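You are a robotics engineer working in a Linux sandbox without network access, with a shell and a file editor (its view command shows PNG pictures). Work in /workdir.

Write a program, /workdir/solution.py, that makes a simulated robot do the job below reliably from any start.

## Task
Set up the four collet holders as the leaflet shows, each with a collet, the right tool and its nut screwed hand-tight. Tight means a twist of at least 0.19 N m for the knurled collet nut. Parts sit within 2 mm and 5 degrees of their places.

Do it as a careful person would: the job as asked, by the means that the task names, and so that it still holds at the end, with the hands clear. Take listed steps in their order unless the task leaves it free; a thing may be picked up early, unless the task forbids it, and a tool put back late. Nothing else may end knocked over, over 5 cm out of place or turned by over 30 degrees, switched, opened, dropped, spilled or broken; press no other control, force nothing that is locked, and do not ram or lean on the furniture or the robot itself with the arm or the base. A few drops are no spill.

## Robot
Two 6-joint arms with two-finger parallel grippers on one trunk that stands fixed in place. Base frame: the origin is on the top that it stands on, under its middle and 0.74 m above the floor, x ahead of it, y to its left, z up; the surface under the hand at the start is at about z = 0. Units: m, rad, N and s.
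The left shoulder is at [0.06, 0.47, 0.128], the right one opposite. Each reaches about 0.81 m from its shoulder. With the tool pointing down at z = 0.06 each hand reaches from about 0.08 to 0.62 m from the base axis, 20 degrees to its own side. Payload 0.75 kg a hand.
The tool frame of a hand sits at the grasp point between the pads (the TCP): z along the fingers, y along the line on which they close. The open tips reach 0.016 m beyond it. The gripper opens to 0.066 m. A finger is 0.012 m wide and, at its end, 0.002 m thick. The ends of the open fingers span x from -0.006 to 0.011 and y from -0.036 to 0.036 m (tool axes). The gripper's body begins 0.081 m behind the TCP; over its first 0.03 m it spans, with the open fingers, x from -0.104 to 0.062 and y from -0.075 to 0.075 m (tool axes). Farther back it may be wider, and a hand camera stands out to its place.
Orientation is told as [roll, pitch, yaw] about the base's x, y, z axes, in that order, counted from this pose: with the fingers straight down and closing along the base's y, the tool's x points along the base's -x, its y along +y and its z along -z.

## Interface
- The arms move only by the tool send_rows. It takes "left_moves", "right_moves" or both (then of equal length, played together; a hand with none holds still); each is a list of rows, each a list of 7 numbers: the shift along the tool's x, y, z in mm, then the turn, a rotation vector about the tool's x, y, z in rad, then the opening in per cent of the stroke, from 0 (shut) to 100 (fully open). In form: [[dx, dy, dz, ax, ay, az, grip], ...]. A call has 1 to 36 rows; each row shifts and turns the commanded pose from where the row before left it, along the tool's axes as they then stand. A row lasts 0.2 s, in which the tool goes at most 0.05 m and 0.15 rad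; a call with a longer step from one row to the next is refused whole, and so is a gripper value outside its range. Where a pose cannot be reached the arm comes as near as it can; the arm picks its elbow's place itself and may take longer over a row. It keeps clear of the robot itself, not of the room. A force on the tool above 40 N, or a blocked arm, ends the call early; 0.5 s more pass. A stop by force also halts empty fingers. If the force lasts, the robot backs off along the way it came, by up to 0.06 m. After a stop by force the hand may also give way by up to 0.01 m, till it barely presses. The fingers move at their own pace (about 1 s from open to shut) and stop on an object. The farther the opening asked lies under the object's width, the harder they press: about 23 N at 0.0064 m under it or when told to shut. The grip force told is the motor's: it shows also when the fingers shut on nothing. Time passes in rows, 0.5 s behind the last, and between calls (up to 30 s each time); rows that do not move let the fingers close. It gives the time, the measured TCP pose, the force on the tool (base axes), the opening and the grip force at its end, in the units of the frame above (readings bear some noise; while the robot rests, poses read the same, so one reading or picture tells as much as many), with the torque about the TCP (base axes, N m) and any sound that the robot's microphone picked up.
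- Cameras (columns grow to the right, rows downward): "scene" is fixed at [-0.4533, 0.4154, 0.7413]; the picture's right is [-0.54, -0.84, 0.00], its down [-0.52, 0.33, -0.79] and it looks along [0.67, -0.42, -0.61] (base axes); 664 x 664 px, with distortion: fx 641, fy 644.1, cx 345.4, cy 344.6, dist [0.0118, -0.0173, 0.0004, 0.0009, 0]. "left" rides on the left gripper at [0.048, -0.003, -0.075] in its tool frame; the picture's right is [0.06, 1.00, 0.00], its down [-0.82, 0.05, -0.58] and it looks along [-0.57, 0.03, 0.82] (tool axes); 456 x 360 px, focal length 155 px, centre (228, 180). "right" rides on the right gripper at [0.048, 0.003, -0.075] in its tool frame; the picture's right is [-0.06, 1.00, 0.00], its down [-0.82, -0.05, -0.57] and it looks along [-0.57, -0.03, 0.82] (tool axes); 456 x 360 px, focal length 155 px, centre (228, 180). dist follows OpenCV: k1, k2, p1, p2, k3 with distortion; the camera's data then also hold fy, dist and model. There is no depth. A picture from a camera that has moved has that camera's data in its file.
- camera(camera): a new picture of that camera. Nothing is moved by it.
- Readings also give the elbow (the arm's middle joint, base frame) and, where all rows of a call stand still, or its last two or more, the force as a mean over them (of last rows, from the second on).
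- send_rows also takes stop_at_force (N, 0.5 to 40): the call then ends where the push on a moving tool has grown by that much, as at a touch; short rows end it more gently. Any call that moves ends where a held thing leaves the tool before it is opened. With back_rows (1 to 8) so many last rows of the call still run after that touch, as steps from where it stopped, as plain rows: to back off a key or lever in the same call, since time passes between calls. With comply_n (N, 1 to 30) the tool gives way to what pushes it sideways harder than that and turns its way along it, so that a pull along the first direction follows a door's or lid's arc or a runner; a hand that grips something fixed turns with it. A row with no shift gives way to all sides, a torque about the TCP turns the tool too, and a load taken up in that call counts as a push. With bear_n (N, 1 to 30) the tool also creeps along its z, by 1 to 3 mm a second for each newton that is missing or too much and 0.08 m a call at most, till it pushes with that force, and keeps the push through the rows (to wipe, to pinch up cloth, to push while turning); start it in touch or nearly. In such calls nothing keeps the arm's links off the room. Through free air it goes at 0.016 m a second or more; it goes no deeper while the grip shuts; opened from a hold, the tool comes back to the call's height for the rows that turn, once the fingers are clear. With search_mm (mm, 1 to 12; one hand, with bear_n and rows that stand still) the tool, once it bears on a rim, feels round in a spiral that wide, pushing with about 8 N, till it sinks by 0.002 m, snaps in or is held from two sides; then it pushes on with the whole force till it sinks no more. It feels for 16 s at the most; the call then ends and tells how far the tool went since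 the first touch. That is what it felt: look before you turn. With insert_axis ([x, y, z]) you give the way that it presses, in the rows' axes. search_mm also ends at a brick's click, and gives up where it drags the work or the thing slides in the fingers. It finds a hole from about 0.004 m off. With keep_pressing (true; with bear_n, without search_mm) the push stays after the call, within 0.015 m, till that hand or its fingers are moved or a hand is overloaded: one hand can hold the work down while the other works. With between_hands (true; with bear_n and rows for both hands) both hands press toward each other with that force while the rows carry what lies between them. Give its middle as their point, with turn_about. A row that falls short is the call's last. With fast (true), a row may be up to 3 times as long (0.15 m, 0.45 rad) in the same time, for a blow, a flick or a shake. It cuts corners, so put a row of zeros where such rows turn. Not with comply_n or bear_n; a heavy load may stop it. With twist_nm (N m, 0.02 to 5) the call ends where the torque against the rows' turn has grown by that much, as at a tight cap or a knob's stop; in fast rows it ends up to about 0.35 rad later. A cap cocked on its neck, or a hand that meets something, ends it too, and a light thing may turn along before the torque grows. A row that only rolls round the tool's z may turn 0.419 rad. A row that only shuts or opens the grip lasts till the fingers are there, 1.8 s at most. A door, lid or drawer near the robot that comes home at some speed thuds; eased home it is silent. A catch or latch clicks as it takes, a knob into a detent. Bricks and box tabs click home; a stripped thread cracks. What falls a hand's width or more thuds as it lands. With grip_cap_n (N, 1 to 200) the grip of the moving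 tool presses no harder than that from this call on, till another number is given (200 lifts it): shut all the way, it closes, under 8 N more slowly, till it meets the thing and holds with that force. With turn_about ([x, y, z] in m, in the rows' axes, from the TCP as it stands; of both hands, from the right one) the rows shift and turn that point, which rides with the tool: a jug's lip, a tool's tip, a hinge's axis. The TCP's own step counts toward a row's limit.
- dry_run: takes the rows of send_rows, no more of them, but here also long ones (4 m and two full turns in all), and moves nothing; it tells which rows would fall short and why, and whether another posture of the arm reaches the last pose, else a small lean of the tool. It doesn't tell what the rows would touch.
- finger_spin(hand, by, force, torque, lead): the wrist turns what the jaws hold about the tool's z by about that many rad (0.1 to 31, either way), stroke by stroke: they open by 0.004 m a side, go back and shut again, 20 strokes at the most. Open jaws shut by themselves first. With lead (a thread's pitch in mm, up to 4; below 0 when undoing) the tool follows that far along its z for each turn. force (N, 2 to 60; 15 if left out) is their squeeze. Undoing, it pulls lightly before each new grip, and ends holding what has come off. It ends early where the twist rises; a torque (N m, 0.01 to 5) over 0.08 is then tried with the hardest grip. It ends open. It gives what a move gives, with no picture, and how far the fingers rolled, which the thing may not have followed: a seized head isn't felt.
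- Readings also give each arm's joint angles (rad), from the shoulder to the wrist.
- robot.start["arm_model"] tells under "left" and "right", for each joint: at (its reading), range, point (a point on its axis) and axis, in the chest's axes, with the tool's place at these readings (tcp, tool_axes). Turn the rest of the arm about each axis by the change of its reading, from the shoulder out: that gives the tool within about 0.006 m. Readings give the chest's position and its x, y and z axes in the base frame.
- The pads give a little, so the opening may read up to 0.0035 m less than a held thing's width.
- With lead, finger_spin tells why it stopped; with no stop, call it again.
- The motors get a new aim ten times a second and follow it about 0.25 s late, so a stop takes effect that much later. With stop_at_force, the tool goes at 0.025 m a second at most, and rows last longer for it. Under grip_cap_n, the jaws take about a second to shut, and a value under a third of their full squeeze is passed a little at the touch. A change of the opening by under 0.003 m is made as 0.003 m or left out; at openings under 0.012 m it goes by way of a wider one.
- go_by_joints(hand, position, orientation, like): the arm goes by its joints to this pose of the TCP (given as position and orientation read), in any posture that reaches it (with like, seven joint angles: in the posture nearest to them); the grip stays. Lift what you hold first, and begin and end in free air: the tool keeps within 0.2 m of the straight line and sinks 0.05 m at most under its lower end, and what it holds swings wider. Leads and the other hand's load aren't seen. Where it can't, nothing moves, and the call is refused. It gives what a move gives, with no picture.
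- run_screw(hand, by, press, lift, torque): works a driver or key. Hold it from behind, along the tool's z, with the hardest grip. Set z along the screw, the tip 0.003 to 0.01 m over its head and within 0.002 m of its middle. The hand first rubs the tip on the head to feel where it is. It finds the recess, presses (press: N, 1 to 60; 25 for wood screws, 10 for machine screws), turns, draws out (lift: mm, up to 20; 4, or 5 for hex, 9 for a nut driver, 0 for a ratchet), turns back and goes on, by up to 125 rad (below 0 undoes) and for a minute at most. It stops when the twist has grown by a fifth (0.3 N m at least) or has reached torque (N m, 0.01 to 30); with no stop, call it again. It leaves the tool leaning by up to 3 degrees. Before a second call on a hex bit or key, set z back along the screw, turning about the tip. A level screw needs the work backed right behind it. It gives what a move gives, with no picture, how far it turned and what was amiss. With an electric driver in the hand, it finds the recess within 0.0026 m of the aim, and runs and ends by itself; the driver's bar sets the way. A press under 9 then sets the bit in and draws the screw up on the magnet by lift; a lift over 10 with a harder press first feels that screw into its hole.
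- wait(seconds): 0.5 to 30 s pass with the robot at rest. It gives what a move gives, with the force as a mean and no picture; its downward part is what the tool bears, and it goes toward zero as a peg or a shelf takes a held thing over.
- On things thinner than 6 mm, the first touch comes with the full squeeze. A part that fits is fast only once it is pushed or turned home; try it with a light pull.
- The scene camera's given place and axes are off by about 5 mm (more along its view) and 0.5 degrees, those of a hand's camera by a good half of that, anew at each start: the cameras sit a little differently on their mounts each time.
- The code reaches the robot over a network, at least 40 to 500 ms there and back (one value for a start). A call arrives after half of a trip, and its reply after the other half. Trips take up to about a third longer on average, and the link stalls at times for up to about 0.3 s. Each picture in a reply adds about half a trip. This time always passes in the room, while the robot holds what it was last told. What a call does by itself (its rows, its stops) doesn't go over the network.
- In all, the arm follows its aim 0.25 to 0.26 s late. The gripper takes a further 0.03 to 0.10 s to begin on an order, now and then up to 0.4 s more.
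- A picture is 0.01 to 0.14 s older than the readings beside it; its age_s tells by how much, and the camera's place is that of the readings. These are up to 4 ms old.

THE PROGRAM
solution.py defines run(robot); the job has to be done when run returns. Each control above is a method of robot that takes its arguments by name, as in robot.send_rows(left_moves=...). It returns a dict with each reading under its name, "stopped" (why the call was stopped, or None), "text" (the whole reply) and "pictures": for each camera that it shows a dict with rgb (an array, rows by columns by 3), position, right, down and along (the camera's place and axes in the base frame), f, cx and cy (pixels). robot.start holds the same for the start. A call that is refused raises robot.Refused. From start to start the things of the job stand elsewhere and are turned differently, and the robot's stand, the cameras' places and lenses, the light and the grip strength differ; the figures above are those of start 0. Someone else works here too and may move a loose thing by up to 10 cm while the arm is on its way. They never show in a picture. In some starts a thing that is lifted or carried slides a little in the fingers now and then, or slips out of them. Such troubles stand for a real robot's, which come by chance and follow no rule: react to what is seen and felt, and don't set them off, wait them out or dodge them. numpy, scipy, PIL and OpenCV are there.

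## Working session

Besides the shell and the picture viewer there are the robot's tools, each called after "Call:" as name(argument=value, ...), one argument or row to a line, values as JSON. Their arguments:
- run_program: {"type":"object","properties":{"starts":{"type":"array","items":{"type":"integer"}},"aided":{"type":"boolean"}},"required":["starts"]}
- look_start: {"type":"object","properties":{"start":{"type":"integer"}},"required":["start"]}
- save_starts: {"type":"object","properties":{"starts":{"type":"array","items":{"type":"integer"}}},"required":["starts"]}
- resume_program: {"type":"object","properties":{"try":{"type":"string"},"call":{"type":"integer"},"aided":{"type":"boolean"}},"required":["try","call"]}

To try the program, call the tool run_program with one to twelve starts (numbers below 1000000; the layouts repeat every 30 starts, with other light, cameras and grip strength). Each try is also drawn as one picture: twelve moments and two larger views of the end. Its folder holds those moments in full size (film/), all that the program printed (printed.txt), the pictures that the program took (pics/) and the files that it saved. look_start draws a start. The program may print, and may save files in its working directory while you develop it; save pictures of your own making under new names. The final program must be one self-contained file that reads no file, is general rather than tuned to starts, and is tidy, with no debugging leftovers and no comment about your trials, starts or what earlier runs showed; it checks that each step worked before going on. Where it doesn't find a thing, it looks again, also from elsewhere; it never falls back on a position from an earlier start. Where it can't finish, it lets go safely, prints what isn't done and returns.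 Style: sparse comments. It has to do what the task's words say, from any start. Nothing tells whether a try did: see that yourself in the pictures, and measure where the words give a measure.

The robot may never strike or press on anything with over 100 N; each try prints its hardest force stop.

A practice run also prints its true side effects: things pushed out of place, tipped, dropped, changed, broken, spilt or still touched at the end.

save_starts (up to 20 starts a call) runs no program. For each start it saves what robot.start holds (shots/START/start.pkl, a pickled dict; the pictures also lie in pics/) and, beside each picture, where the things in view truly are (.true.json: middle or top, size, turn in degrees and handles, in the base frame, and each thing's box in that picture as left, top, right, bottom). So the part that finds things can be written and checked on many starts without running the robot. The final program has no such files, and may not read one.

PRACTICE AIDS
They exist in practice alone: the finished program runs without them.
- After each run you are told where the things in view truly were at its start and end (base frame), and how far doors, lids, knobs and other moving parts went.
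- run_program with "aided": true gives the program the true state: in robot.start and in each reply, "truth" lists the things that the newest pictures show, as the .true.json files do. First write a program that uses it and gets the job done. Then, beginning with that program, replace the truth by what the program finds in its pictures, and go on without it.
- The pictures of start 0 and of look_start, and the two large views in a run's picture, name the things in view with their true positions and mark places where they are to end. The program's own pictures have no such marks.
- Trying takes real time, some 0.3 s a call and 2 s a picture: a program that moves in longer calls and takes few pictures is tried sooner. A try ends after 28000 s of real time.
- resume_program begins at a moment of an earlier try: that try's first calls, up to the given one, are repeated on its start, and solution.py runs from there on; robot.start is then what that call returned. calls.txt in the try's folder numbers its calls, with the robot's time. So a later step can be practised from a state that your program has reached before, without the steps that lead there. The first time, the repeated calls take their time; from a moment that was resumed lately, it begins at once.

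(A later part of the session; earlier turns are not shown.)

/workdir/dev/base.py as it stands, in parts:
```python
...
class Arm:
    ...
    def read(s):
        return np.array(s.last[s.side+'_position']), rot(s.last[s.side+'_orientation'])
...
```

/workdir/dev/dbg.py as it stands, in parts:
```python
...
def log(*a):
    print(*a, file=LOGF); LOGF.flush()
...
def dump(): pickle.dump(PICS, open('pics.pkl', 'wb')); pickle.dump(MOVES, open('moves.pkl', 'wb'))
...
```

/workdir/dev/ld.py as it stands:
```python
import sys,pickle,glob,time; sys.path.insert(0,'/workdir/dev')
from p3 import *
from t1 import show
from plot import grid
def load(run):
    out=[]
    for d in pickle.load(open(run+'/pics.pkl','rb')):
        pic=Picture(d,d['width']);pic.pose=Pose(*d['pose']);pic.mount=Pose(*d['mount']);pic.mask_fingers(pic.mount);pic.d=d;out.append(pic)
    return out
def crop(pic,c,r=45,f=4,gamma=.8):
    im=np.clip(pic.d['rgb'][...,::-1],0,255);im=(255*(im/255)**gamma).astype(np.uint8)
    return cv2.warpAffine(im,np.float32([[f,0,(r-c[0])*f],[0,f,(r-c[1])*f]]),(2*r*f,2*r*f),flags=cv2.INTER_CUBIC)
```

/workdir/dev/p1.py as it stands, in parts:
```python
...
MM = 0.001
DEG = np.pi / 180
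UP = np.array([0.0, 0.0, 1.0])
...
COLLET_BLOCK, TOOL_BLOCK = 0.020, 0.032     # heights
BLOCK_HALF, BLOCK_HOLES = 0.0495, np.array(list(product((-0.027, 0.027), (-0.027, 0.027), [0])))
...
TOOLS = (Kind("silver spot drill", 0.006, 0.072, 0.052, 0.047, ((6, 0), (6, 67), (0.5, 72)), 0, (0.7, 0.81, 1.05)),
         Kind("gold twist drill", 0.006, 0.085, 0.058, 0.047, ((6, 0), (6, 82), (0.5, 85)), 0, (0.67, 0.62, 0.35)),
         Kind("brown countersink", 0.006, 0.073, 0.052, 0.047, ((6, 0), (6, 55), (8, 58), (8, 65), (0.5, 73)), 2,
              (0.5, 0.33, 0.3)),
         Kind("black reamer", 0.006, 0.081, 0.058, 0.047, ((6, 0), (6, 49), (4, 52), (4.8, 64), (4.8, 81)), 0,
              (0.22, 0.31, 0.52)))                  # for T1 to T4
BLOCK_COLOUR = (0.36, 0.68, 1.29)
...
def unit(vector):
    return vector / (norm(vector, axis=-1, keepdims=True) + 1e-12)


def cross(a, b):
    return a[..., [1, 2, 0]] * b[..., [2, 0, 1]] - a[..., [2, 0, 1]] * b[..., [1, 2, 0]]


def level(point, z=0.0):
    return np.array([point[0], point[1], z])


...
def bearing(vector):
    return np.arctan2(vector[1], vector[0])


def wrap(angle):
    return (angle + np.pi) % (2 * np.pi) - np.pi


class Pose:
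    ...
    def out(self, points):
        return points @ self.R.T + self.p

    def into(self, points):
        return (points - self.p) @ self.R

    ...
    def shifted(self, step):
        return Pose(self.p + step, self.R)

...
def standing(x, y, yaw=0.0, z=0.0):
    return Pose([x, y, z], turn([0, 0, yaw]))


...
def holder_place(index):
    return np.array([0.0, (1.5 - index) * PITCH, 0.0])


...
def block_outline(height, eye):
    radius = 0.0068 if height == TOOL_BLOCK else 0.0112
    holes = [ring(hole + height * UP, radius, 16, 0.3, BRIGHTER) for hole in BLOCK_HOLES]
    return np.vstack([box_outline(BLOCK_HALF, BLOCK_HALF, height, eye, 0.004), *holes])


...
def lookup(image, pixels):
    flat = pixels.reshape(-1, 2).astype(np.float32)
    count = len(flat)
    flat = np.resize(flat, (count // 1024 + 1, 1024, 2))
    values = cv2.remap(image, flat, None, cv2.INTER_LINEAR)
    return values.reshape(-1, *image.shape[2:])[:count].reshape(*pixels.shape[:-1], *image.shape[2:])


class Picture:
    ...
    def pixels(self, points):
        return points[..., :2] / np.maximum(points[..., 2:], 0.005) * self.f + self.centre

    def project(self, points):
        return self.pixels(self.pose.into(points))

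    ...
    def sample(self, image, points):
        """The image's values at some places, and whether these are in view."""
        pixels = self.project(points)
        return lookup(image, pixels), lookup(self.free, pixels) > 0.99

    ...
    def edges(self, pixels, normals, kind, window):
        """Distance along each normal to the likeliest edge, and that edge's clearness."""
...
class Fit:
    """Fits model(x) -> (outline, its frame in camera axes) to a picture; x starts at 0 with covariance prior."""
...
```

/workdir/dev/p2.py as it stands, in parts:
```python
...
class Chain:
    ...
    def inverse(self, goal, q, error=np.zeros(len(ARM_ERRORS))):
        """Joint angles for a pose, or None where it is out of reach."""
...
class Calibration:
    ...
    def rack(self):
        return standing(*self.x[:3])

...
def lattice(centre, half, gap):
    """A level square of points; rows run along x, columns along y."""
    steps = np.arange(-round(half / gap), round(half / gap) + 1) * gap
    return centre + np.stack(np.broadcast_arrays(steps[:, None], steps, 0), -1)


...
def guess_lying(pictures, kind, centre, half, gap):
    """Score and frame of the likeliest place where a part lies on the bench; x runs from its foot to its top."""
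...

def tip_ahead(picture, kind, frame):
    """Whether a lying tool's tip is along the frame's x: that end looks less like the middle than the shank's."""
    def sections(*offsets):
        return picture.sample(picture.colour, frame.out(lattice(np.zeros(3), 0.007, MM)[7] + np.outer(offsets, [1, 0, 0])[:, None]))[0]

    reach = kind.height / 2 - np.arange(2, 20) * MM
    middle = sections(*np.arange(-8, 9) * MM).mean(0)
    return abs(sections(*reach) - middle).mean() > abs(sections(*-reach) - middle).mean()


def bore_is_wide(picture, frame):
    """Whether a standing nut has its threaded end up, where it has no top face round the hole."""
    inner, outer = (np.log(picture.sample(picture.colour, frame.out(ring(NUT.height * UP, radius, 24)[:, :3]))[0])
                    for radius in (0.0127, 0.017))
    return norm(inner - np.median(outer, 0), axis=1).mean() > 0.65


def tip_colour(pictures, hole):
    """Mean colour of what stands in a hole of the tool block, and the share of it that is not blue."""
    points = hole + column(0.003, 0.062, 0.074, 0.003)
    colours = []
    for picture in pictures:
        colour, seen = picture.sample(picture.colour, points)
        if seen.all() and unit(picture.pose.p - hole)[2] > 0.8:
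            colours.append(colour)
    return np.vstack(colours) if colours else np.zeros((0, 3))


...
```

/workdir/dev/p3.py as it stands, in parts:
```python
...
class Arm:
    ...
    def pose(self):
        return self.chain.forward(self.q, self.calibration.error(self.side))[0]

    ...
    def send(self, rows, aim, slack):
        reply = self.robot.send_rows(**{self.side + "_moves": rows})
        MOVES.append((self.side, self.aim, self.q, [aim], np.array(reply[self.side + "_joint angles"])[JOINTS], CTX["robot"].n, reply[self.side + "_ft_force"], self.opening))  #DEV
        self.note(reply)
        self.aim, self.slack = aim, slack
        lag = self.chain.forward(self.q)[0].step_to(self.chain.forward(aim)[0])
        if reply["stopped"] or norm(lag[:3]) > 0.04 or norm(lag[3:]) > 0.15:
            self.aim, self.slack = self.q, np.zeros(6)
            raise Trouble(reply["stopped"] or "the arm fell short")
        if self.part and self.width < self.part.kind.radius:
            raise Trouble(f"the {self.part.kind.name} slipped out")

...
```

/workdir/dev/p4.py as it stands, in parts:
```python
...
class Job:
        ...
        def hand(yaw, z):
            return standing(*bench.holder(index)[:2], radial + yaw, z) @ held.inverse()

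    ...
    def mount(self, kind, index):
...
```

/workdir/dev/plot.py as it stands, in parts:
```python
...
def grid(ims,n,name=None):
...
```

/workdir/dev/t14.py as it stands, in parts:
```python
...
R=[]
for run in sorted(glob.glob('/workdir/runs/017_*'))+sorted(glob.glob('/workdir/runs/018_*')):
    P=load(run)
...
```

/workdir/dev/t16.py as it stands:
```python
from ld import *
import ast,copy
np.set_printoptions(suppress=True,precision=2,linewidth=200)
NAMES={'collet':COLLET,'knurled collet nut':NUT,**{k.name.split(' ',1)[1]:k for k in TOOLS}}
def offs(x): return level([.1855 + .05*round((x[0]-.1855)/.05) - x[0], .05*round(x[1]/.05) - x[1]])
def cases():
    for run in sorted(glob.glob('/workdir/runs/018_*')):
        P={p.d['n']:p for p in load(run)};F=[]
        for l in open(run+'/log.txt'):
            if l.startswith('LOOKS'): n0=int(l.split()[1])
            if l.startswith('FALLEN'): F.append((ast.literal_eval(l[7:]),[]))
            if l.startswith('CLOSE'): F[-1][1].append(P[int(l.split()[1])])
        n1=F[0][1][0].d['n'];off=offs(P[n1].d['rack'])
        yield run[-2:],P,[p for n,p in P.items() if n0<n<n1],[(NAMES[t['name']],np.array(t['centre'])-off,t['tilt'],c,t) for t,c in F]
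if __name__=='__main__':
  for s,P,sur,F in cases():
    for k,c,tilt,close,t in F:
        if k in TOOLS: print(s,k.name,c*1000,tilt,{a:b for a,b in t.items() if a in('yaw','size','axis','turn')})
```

View /workdir/v/a.png

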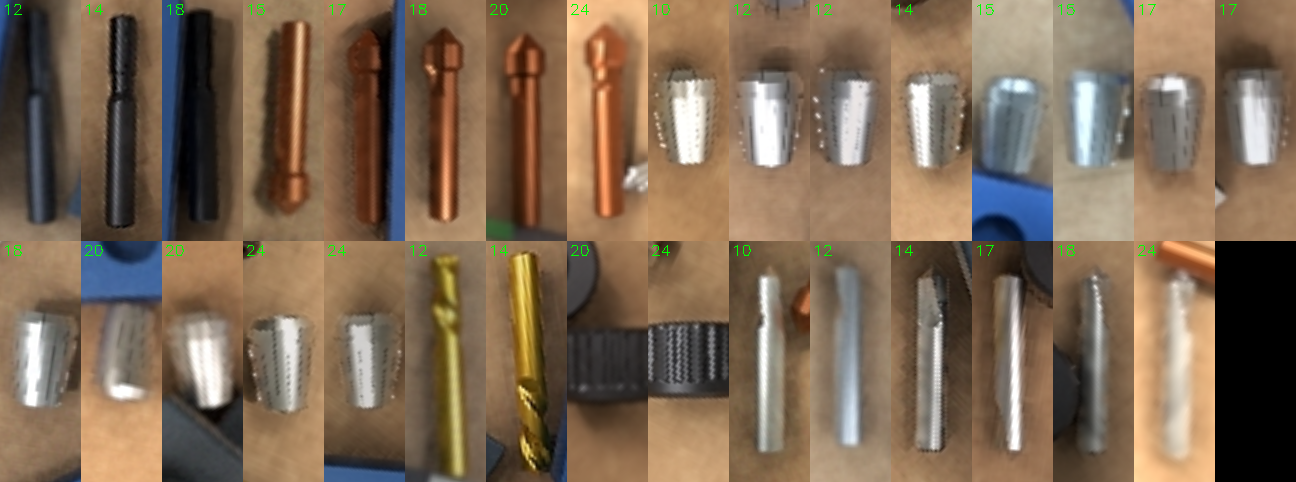

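```bash
cd /workdir/dev && cat > t18.py <<'EOF'
from t16 import *
DIR={('10','silv'):-105,('12','silv'):55,('12','gold'):164,('12','blac'):-22,('14','silv'):109,('14','gold'):54,('14','blac'):-13,('15','brow'):9,('17','silv'):-100,('17','brow'):112,('18','silv'):-142,('18','brow'):115,('18','blac'):-10,('20','brow'):167,('24','silv'):-138,('24','brow'):-28}
D=[]
for s,P,sur,F in cases():
    for kind,c,tilt,close,t in F:
        if (s,kind.name[:4]) not in DIR: continue
        for p in close:
            q=copy.copy(p);q.free=p.free*(p.cold<.47)
            sc,fr=guess_lying([q],kind,c,.05,.001)
            if abs(fr.into(c)[1])>.004: continue
            if abs(wrap(bearing(fr.R[:,0])-DIR[s,kind.name[:4]]*DEG))>1.5: fr=fr@standing(0,0,np.pi)
            D.append((s,kind,p,fr))
def ev(p,kind,fr,w,step,end,start,pw):
    n=int((kind.height/2-end*MM)/MM)
    im=np.log(p.sample(p.colour,fr.out(lattice(np.zeros(3),n*MM,MM)[:,n-w:n+w+1]))[0])
    im=cv2.blur(im,(1,3));g=(abs(im[step:]-im[:-step])**pw).mean((1,2));m=len(g)//2
    return np.log(g[m+start:].mean()/g[:m-start].mean())/pw
R=[]
for par in product((3,4,5,6),(2,4,6),(4,7),(3,8),(1,2)):
    e=np.array([ev(p,k,fr,*par) for s,k,p,fr in D]);R.append((np.sort(e)[:3].mean(),par,np.sort(e)[:5],[D[i][0]+D[i][1].name[:2] for i in e.argsort()[:3]]))
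for r in sorted(R,key=lambda r:-r[0])[:6]: print(r)
EOF
python3 t18.py
```

```text
(np.float32(-0.3612039), (3, 2, 4, 3, 2), array([-0.58, -0.37, -0.13, -0.03,  0.02], dtype=float32), ['17si', '17si', '18si'])
(np.float32(-0.3803493), (3, 2, 4, 8, 2), array([-0.65, -0.39, -0.1 ,  0.01,  0.01], dtype=float32), ['17si', '17si', '12si'])
(np.float32(-0.38526928), (3, 2, 7, 3, 2), array([-0.57, -0.45, -0.13, -0.12, -0.08], dtype=float32), ['17si', '17si', '24si'])
(np.float32(-0.422798), (3, 2, 4, 3, 1), array([-0.61, -0.49, -0.16, -0.07, -0.02], dtype=float32), ['17si', '17si', '18si'])
(np.float32(-0.42656448), (3, 2, 7, 8, 2), array([-0.65, -0.5 , -0.13, -0.1 ,  0.12], dtype=float32), ['17si', '17si', '12si'])
(np.float32(-0.4595807), (3, 2, 4, 8, 1), array([-0.68, -0.54, -0.15, -0.1 ,  0.03], dtype=float32), ['17si', '17si', '12si'])
```

```bash
cd /workdir/dev && cat >> t18.py <<'EOF'
ims=[]
for s,k,p,fr in D:
    if k is TOOLS[0]:
        im=lookup(p.d['rgb'],p.project(fr.out(lattice(np.zeros(3),.044,.00016)[::-1,215:336])))[...,::-1].copy();cv2.putText(im,s+' %.0f'%(norm(p.pose.p-fr.p)*1000),(2,14),0,.5,(0,255,0));ims.append(im)
grid(ims,12,'/workdir/v/a.png')
for s,k,p,fr in D: print(s,k.name[:4],'%.2f %.2f'%(ev(p,k,fr,3,2,4,3,2),ev(p,k,fr,6,4,4,3,2)),end='; ')
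EOF
python3 t18.py | tail -1
```

```text
10 silv 0.02 0.00; 12 silv 0.13 0.19; 12 silv -0.03 0.31; 12 gold 1.58 1.56; 12 gold 1.75 1.58; 12 blac 1.58 0.98; 12 blac 1.70 1.14; 14 silv 1.56 0.96; 14 silv 1.45 0.92; 14 gold 2.08 1.48; 14 gold 1.90 1.46; 14 blac 1.59 1.29; 14 blac 1.63 1.27; 17 silv -0.37 -0.64; 17 silv -0.58 -0.90; 17 brow 1.86 1.46; 17 brow 1.11 1.45; 18 silv 0.07 -0.04; 18 silv -0.13 -0.28; 18 brow 1.83 1.52; 18 brow 1.66 1.18; 18 blac 1.31 0.65; 18 blac 0.50 0.48; 20 brow 1.50 1.31; 20 brow 2.03 1.74; 24 silv 2.05 1.46; 24 silv 0.27 0.38; 24 brow 1.69 1.16; 24 brow 1.86 0.97; 
```

View /workdir/v/a.png

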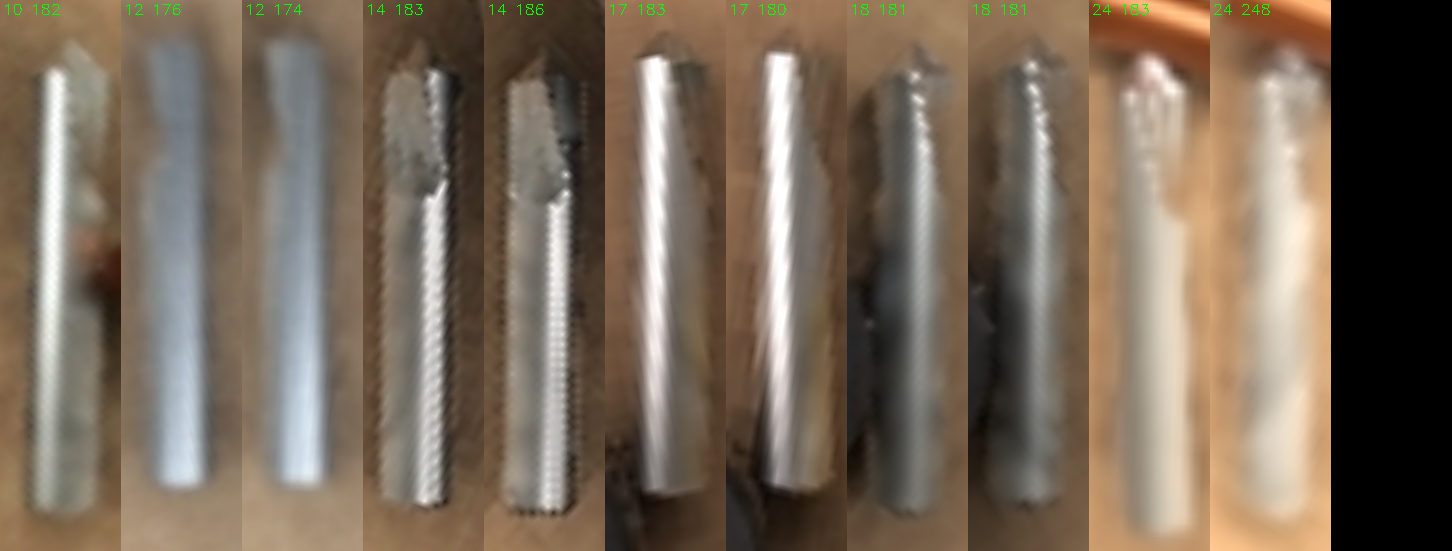

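```bash
cd /workdir/dev && cat >> t18.py <<'EOF'
print()
for s,k,p,fr in D:
    if k is TOOLS[0]:
        c=p.sample(p.cold,fr.out(lattice(np.zeros(3),.034,MM)[:,27:42]))[0];c=np.clip(c,0,.2)
        print(s,'%.2f %.2f | %.2f'%(np.log(c[3:20].sum()/c[-20:-3].sum()),np.log(c[0:18].sum()/c[-18:].sum()),ev(p,k,fr,3,2,4,3,2)),np.round(c.sum(1)[::4],1))
EOF
python3 t18.py | tail -11
```

```text
10 0.06 0.07 | 0.02 [2.3 2.3 2.3 2.3 2.3 2.4 2.3 2.4 2.  1.7 1.8 2.3 2.1 2.  2.2 2.3 2.4 1.5]
12 0.17 0.14 | 0.13 [1.2 2.2 2.3 2.2 2.2 2.2 2.2 2.2 2.2 2.2 2.2 2.2 2.2 1.9 1.7 1.8 1.9 1.9]
12 0.19 0.14 | -0.03 [1.  2.1 2.2 2.3 2.2 2.2 2.2 2.1 2.1 2.2 2.1 2.  2.  1.8 1.7 1.8 1.9 1.8]
14 -0.02 0.07 | 1.56 [2.2 2.3 2.2 2.3 2.2 2.2 2.2 2.2 2.1 2.2 2.3 2.2 2.2 2.4 2.4 2.3 2.2 0.4]
14 -0.03 0.12 | 1.45 [2.2 2.3 2.2 2.1 2.2 2.2 2.2 2.2 2.3 2.2 2.3 2.3 2.4 2.5 2.5 2.2 2.  0.2]
17 -0.00 0.01 | -0.37 [2.  1.9 1.9 2.  2.  1.8 1.8 1.9 2.  2.1 2.2 2.2 2.1 1.9 1.9 1.9 2.1 1.8]
17 -0.04 -0.01 | -0.58 [1.6 1.8 1.9 1.8 1.8 1.7 1.7 1.8 2.  2.1 2.2 2.2 2.2 1.9 1.9 1.8 1.8 1.7]
18 0.25 0.29 | 0.07 [2.  2.1 2.1 2.4 2.5 2.6 2.6 2.6 2.4 2.3 2.1 1.9 1.8 1.9 1.7 1.6 1.8 0.8]
18 0.25 0.25 | -0.13 [2.  2.1 2.2 2.1 2.4 2.5 2.6 2.6 2.5 2.2 2.2 2.1 1.9 1.8 1.7 1.7 1.9 1.2]
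24 0.10 0.15 | 2.05 [2.  2.2 2.2 2.2 2.1 2.1 2.1 2.1 2.  2.1 2.2 1.8 1.6 1.8 2.  2.2 2.  0.9]
24 0.08 0.10 | 0.27 [2.1 2.1 2.2 2.2 2.3 2.2 2.2 2.1 2.1 2.2 2.2 2.2 2.  2.  2.  2.1 2.2 1.3]
```

```bash
cd /workdir/dev && python3 - <<'EOF'
s=open('p2.py').read()
a=s.index('def tip_ahead'); b=s.index('def bore_is_wide')
s=s[:a]+'''def tip_ahead(picture, kind, frame):
    """Whether a lying tool's tip is along the frame's x: the flutes make that half uneven and narrower."""
    count = round(kind.height / 2 / MM) - 4
    strip = frame.out(lattice(np.zeros(3), count * MM, MM)[:, count - 7:count + 8])
    shades = cv2.blur(np.log(picture.sample(picture.colour, strip[:, 3:-3])[0]), (1, 3))
    change = ((shades[3:] - shades[:-3]) ** 2).mean((1, 2))
    width = np.minimum(abs(picture.sample(picture.cold, strip)[0]), 0.2).sum(1)
    return change[count + 2:].mean() / change[:count - 4].mean() > (width[-17:].sum() / width[:17].sum()) ** 4


'''+s[b:]
s+='''

SLIDES = np.arange(-12, 32, 0.25) * MM
ACROSS, ALONG = np.meshgrid(np.linspace(-1, 1, 11), np.linspace(-1, 1.4, 13))


def tip_patches(picture, kind, seen, slides):
    """Log colours round the tip of a tool whose pose is given in camera axes, with the tool slid down."""
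    centres = seen.out((kind.height - 0.7 * kind.radius - slides[:, None, None, None]) * UP)
    rays = unit(centres)
    up = unit(seen.R[:, 2] - rays * (rays @ seen.R[:, 2])[..., None])
    points = centres + kind.radius * (ACROSS[..., None] * cross(rays, up) + ALONG[..., None] * up)
    return np.log(lookup(picture.colour, picture.pixels(points)) + 0.03)


def likeness(tip, patches):
    """How much each patch is like a tool's tip, in colour and in its edges."""
    def correlation(a, b):
        return unit(b.reshape(len(b), -1)) @ unit(a.ravel())

    change = (patches - tip)[:, np.hypot(ACROSS, np.maximum(ALONG, 0)) < 0.85]
    shading = np.clip(np.median(change, 1, keepdims=True).mean(-1, keepdims=True), -0.3, 0.3)
    unlike = sum(np.minimum(abs(change - offset).mean(-1), 0.4).mean(-1) for offset in (0, shading))
    a, b = np.diff(tip, axis=0)[:, 1:-1], np.diff(patches, axis=1)[:, :, 1:-1]
    c, d = (np.minimum(norm(edges, axis=-1), 0.3) for edges in (a, b))
    return (0.45 * correlation(a.clip(-0.25, 0.25), b.clip(-0.25, 0.25))
            + 0.3 * correlation(c - c.mean(), d - d.mean((1, 2), keepdims=True)) - unlike)
'''
open('p2.py','w').write(s)
EOF
cat > t19.py <<'EOF'
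from t16 import *
KINDS={k.name:k for k in TOOLS}
for run in sorted(glob.glob('/workdir/runs/017_*')):
    P=load(run)
    for i in range(1,len(P)-1):
        if P[i].d['held'] and not P[i-1].d['held'] and P[i].d['held'][0] in KINDS:
            name,p,R=P[i].d['held'];kind=KINDS[name];held=Pose(p,R);j=i
            while j<len(P) and P[j].d['held']: j+=1
            tip=tip_patches(P[i-1],kind,P[i].mount.inverse()@held,np.zeros(1))[0];o=''
            for q in P[i:min(j,i+3)]:
                L=likeness(tip,tip_patches(q,kind,q.mount.inverse()@held,SLIDES));k=L.argmax()
                o+=' | %5.1f %5.2f %4.2f'%(SLIDES[k]*1000,L[k],L[k]-L[abs(SLIDES-SLIDES[k])>.003].max())
            if j<len(P):
                q=P[j];hand=q.pose@q.mount.inverse();rack=standing(*q.d['rack']);ix=TOOLS.index(kind)
                for h in (ix,ix+1 if ix<3 else None):
                    if h is None: continue
                    pose=Pose(level(rack.out(holder_place(h)),.047),np.eye(3))
                    L=np.max([likeness(tip,tip_patches(q,kind,q.pose.inverse()@pose.shifted(d*MM*hand.R[:,1]),SLIDES)) for d in(-1,-.5,0,.5,1)],0);k=L.argmax()
                    o+=' || %5.1f %5.2f (%5.2f)'%(SLIDES[k]*1000,L[k],L[abs(SLIDES)<.004].max())
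            print(run[-3:],name[:4],o)
EOF
python3 t19.py
```

```text
rt1 silv  |   0.0  0.16 0.61 |   0.8 -0.27 0.09 |   0.8 -0.30 0.06 ||  22.2 -0.52 (-0.56) ||  20.0 -0.38 (-0.72)
rt1 gold  |   0.2  0.12 0.65 |   0.2 -0.39 0.09 |   0.5 -0.37 0.13 ||   3.0 -0.48 (-0.48) ||   7.8 -0.64 (-0.67)
rt1 brow  |   0.2  0.29 0.64 |   0.5 -0.02 0.33 |   0.5  0.01 0.34 ||   0.0 -0.11 (-0.11) ||  27.5 -0.56 (-0.72)
rt1 blac  |   0.0  0.38 0.79 |   0.0  0.09 0.56 |   0.0  0.13 0.63 ||   3.0 -0.19 (-0.19)
t11 silv  |   0.0  0.21 0.64 |   0.5 -0.12 0.40 |   0.2 -0.08 0.46 ||  28.2 -0.51 (-0.55) ||  22.8 -0.30 (-0.51)
t11 gold  |   0.2  0.36 0.83 |   0.0  0.05 0.49 |   0.2  0.10 0.52 ||   1.8 -0.17 (-0.17) ||  23.8 -0.64 (-0.66)
t11 brow  |   0.5  0.51 0.79 |   0.5  0.32 0.60 |   0.5  0.34 0.62 ||   0.2  0.02 ( 0.02) ||  -7.2 -0.45 (-0.65)
t11 blac  |   1.0  0.27 0.52 |   1.2 -0.03 0.33 |   1.5 -0.01 0.36 ||   1.8 -0.14 (-0.14)
t16 silv  |   0.0  0.17 0.50 |  -0.5  0.16 0.47 |   0.0  0.15 0.46 ||  23.2 -0.41 (-0.53) ||  20.0 -0.46 (-0.61)
t16 gold  |   0.0  0.37 0.69 |  -0.2  0.13 0.59 |  -0.2  0.14 0.62
rt3 silv  |  16.2 -0.03 0.37 |  16.2 -0.20 0.16 |  16.0 -0.29 0.12 ||   2.5 -0.40 (-0.40) ||  22.0 -0.35 (-0.47)
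rt3 gold  |   0.0  0.31 0.80 |   0.2  0.05 0.50 |   0.0 -0.00 0.43 ||   2.0 -0.09 (-0.09) ||  31.5 -0.57 (-0.70)
rt3 brow  |   0.8  0.41 0.64 |   0.8  0.32 0.60 |   0.8  0.40 0.73 ||   2.8 -0.03 (-0.03) ||  28.2 -0.57 (-0.79)
rt3 blac  |   0.2  0.36 0.70 |   0.0  0.23 0.52 |   0.0  0.22 0.51 ||   2.8 -0.15 (-0.15)
rt4 silv  |   0.5 -0.05 0.22 |   0.8  0.01 0.53 |   0.8 -0.00 0.49 ||   1.5 -0.41 (-0.41) ||  18.0 -0.41 (-0.67)
rt4 gold  |   0.0  0.35 0.81 |   0.0  0.01 0.42 |   0.0  0.09 0.49 ||   1.8 -0.44 (-0.44) ||  31.8 -0.59 (-0.62)
rt4 brow  |   0.0  0.52 0.82 |   0.0  0.02 0.32 |   0.0  0.03 0.34 ||  -0.2 -0.05 (-0.05) ||  25.8 -0.51 (-0.70)
rt4 blac  |   0.0  0.36 0.60 |   0.0 -0.03 0.42 |   0.0 -0.11 0.30 ||   0.5 -0.24 (-0.24)
rt5 silv  |   0.0  0.06 0.54 |   0.5 -0.19 0.34 |   0.2 -0.18 0.37 ||  20.2 -0.41 (-0.45) ||  20.2 -0.36 (-0.65)
rt5 gold  |  24.2 -0.32 0.21 |  23.8  0.03 0.42 |  23.0 -0.21 0.24 ||  -5.5 -0.46 (-0.59) ||  -8.2 -0.54 (-0.73)
rt5 brow  |   0.0  0.57 0.85 |  -0.2  0.15 0.45 |   0.0  0.07 0.36 ||   0.8  0.04 ( 0.04) ||  28.5 -0.48 (-0.67)
rt5 blac  |   0.0  0.39 0.63 |   0.0  0.23 0.55 |   0.0  0.21 0.50 ||   3.0 -0.10 (-0.10)
rt6 silv  |   0.0  0.36 0.86 |   0.0 -0.03 0.40 |   0.0  0.05 0.50 ||   2.3 -0.31 (-0.31) ||  -6.8 -0.38 (-0.42)
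rt6 gold  |   0.0  0.32 0.74 |   0.0 -0.10 0.35 |   0.0 -0.09 0.32 ||   4.0 -0.39 (-0.40) ||  15.5 -0.63 (-0.70)
rt6 brow  |   0.5  0.26 0.67 |   0.5 -0.02 0.41 |   0.2  0.01 0.41 ||   0.8 -0.20 (-0.20) ||  27.0 -0.52 (-0.63)
rt6 blac  |   0.2  0.27 0.63 |  -0.2 -0.12 0.26 |   0.0 -0.11 0.26 ||   2.5 -0.31 (-0.31)
rt7 silv  |   0.0  0.52 0.98 |   0.2 -0.02 0.50 |   0.0 -0.01 0.41 ||   2.3 -0.25 (-0.25) ||  16.2 -0.43 (-0.59)
rt7 gold  |   0.0  0.34 0.88 |   0.0 -0.04 0.51 |   0.5 -0.03 0.55 ||   2.0 -0.17 (-0.17) ||   3.3 -0.59 (-0.59)
rt7 brow  |   0.2  0.55 0.89 |   0.0  0.37 0.76 |   0.0  0.35 0.74 ||   1.0 -0.09 (-0.09) ||  -4.2 -0.47 (-0.48)
rt7 blac  |   0.0  0.27 0.49 |   0.0  0.16 0.39 |   0.0  0.15 0.42 ||   1.8 -0.16 (-0.16)
rt8 silv  |   0.0  0.15 0.62 |   0.0 -0.14 0.35 |   0.0 -0.20 0.31 ||  22.2 -0.48 (-0.58) ||  -7.2 -0.68 (-0.70)
rt8 gold  |   0.2  0.52 0.88 |   0.2  0.51 0.88
rt9 silv  |   0.0  0.30 0.88 |   0.2 -0.21 0.36 |   0.2 -0.21 0.36 ||  -1.2 -0.38 (-0.38) ||   8.8 -0.54 (-0.66)
rt9 gold  |   0.0  0.32 0.69 |   0.0  0.04 0.50 |   0.0  0.06 0.53 ||   2.5 -0.23 (-0.23) ||  -3.3 -0.56 (-0.56)
rt9 brow  |   0.0  0.46 0.84 |   0.0  0.10 0.54 |   0.2  0.16 0.65 ||   1.8 -0.11 (-0.11) ||  27.0 -0.58 (-0.68)
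rt9 blac  |   0.8  0.14 0.45 |   0.5 -0.14 0.25 |   0.5 -0.11 0.32 ||   2.0 -0.29 (-0.29)
```

```bash
cd /workdir/runs && grep -h "TIGHT" 017_*/log.txt | tr '\n' ';'; echo; f=$(grep -l "peak 0.29" 017_*/log.txt | head -1); echo $f; grep -B42 "peak 0.29" $f | sed -E 's/send_rows//; s/p \[[^]]*\]//' | cut -c1-110
```

```text
TIGHT turned 19.1 peak 0.44;TIGHT turned 19.9 peak 0.37;TIGHT turned 18.7 peak 0.39;TIGHT turned 19.1 peak 0.59;TIGHT turned 18.7 peak 0.43;TIGHT turned 25.1 peak 0.38;TIGHT turned 24.3 peak 0.29;TIGHT turned 19.1 peak 0.58;TIGHT turned 18.7 peak 0.43;TIGHT turned 18.7 peak 0.38;TIGHT turned 19.5 peak 0.49;TIGHT turned 19.1 peak 0.66;
017_start4/log.txt
  #652  l 5  t 757.8  F [0.5, -1.9, 1.0] w 0.0411 22.4  tw 0.03 
  #653  l 5  t 759.5  F [1.5, -1.5, 0.6] w 0.0411 23.1  tw 0.09 
STROKE turned 17.0 twist 0.09 tight False
  #654  l 1  t 760.5  F [-2.6, 3.4, -1.3] w 0.052 0.0  tw -0.01 
  #655  l 14  t 764.0  F [2.1, -3.8, -0.3] w 0.052 0.0  tw -0.03 
  #656  l 1  t 764.8  F [1.7, -1.7, -0.4] w 0.052 0.0  tw 0.05 
  #657  l 1  t 766.4  F [3.7, -11.0, 4.4] w 0.0414 22.7  tw 0.03 
  #658  l 2  t 767.4  F [-1.6, 4.5, -0.9] w 0.0414 22.9  tw 0.06 
  #659  l 1  t 768.2  F [0.3, -0.7, -0.5] w 0.0414 22.5  tw 0.11 
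  #660  l 1  t 769.1  F [0.8, -5.0, 0.1] w 0.0414 22.7  tw 0.1 
  #661  l 1  t 770.0  F [1.9, -4.2, -1.3] w 0.0414 23.6  tw 0.07 
  #662  l 1  t 770.8  F [4.2, -10.6, 0.1] w 0.0414 22.7  tw 0.07 
  #663  l 1  t 771.7  F [-0.3, -2.1, 0.6] w 0.0415 22.3  tw 0.02 
  #664  l 1  t 772.5  F [2.1, -5.9, 0.1] w 0.0414 22.9  tw 0.03 
  #665  l 1  t 773.3  F [0.9, -3.6, -0.6] w 0.0414 22.8  tw -0.02 
  #666  l 1  t 774.2  F [4.4, -10.5, 2.1] w 0.0414 22.7  tw 0.05 
  #667  l 1  t 775.0  F [1.2, -5.2, -0.5] w 0.0414 23.1  tw 0.06 
  #668  l 1  t 775.9  F [1.3, -4.6, -0.3] w 0.0414 22.8  tw 0.04 
  #669  l 1  t 776.7  F [-0.4, -1.4, 0.3] w 0.0414 22.6  tw 0.05 
  #670  l 1  t 777.6  F [0.5, -2.7, -0.1] w 0.0414 23.3  tw 0.09 
STROKE turned 22.3 twist 0.09 tight False
  #671  l 1  t 778.7  F [1.4, -1.3, -0.8] w 0.0524 0.0  tw -0.01 
  #672  l 14  t 782.1  F [-2.9, 5.5, -1.2] w 0.0524 0.1  tw 0.03 
  #673  l 1  t 783.0  F [-1.5, 1.5, -1.6] w 0.0524 0.0  tw 0.02 
  #674  l 1  t 783.8  F [-2.0, 6.0, -3.1] w 0.0524 0.1  tw 0.0 
  #675  l 1  t 784.6  F [4.1, -8.0, 1.8] w 0.0524 0.1  tw 0.04 
  #676  l 1  t 786.2  F [2.0, -6.2, 2.0] w 0.0413 22.8  tw -0.01 
  #677  l 1  t 787.0  F [0.2, -1.4, 0.2] w 0.0413 22.5  tw 0.03 
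  #678  l 1  t 787.8  F [3.4, -7.7, -0.1] w 0.0413 22.7  tw 0.06 
  #679  l 1  t 788.7  F [0.7, -1.7, -0.1] w 0.0413 22.8  tw 0.09 
  #680  l 1  t 789.5  F [0.0, -0.8, -0.4] w 0.0413 22.9  tw 0.04 
  #681  l 1  t 790.4  F [2.2, -5.9, -0.1] w 0.0413 23.0  tw 0.3 
STROKE turned 24.3 twist 0.3 tight True
  #682  l 1  t 791.5  F [1.6, -5.2, 0.2] w 0.0522 0.1  tw 0.04 
  #683  l 5  t 793.1  F [2.8, -5.6, 0.9] w 0.0522 0.0  tw -0.02 
  #684  l 1  t 794.6  F [2.0, -5.5, 0.6] w 0.0414 22.8  tw -0.05 
  #685  l 1  t 795.5  F [3.3, -7.0, 1.4] w 0.0414 23.0  tw 0.29 
  #686  l 1  t 796.3  F [2.1, -6.4, 1.0] w 0.0413 22.4  tw 0.16 
  #687  l 1  t 797.1  F [1.9, -5.7, 1.2] w 0.0411 22.3  tw 0.15 
  #688  l 1  t 798.2  F [1.8, -5.9, 0.8] w 0.0404 20.3  tw 0.04 
  #689  l 1  t 799.0  F [0.2, -3.6, 0.0] w 0.0404 19.5  tw 0.24 
  #690  l 1  t 800.0  F [1.7, -4.3, 0.2] w 0.0522 0.0  tw -0.01 
TIGHT turned 24.3 peak 0.29
```

```bash
cd /workdir/dev && cat > t20.py <<'EOF'
from t16 import *
def fit_block(pic,fr):
    def moved(x): return fr.moved(np.r_[x[:3],0,0,x[3]])
    def model(x):
        seen=pic.pose.inverse()@moved(x);return block_outline(TOOL_BLOCK,seen.inverse().p),seen
    f=Fit(pic,model,[5*MM,5*MM,3*MM,.05]);return moved(f.x),f
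D=[]
for run in sorted(glob.glob('/workdir/runs/017_*'))+sorted(glob.glob('/workdir/runs/018_*')):
    for pic in load(run):
        T=pic.d['truth'] or [];B=[t for t in T if t['name']=='tool block']
        if not B or pic.d['held'] or pic.d['side']!='right': continue
        off=offs(pic.d['rack']);c=level(np.array(B[0]['centre'])-off)
        if norm(pic.pose.p-c)>.3 or unit(pic.pose.p-c)[2]<.9 or pic.pose.p[2]<.15: continue
        fr,fit=fit_block(pic,standing(*c[:2],B[0]['yaw']*DEG))
        if fit.score<.4: continue
        cols=[tip_colour([pic],level(h)) for h in fr.out(BLOCK_HOLES)]
        if min(map(len,cols))==0: continue
        tr=[([NAMES[t['name']] for t in T if t['name'] in NAMES and norm((np.array(t['centre'])-off-h)[:2])<.012]+[None])[0] for h in fr.out(BLOCK_HOLES)]
        D.append((run[-6:],pic.d['n'],unit(pic.pose.p-c)[2],pic.pose.p[2],cols,tr))
pickle.dump([(a,b,c,d,e,[k and TOOLS.index(k) for k in f]) for a,b,c,d,e,f in D],open('/tmp/tc.pkl','wb'))
EOF
python3 t20.py; cat > t21.py <<'EOF'
from t16 import *
D=pickle.load(open('/tmp/tc.pkl','rb'));REF=[k.colour for k in TOOLS]
def costs(cols,mode):
    out=[]
    for c in cols:
        m=np.log(np.median(c,0))
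        def d(r):
            e=m-np.log(r);return np.hypot(2*norm(e-e.mean()),mode*e.mean())
        out.append([d(r) for r in REF]+[min(d(BLOCK_COLOUR),d((1,1,1)))])
    return np.array(out)
for mode in (3.4,1.7,1,.5):
    bad=[];n=0
    for run,k,st,z,cols,tr in D:
        C=costs(cols,mode);there=[t for t in tr if t is not None];true=tuple(4 if t is None else t for t in tr)
        for lost in range(4):
            sure=[t for t in there if t!=lost]
            opts={p for s in(sure,sure+[lost]) for p in permutations(s+[4]*(4-len(s)))}
            best=min(opts,key=lambda p:C[range(4),p].sum());n+=1
            if best!=true: bad.append((run,k,round(st,2),round(z,2),true,best))
    print(mode,n,len(bad),sorted(set(bad))[:12] if mode==1 else '')
EOF
python3 t21.py | sed 's/np.float64//g'
```

```text
3.4 292 12 
1.7 292 5 
1 292 4 [('start7', 351, (0.99), (0.22), (3, 4, 4, 2), (4, 4, 3, 2))]
0.5 292 7 
```

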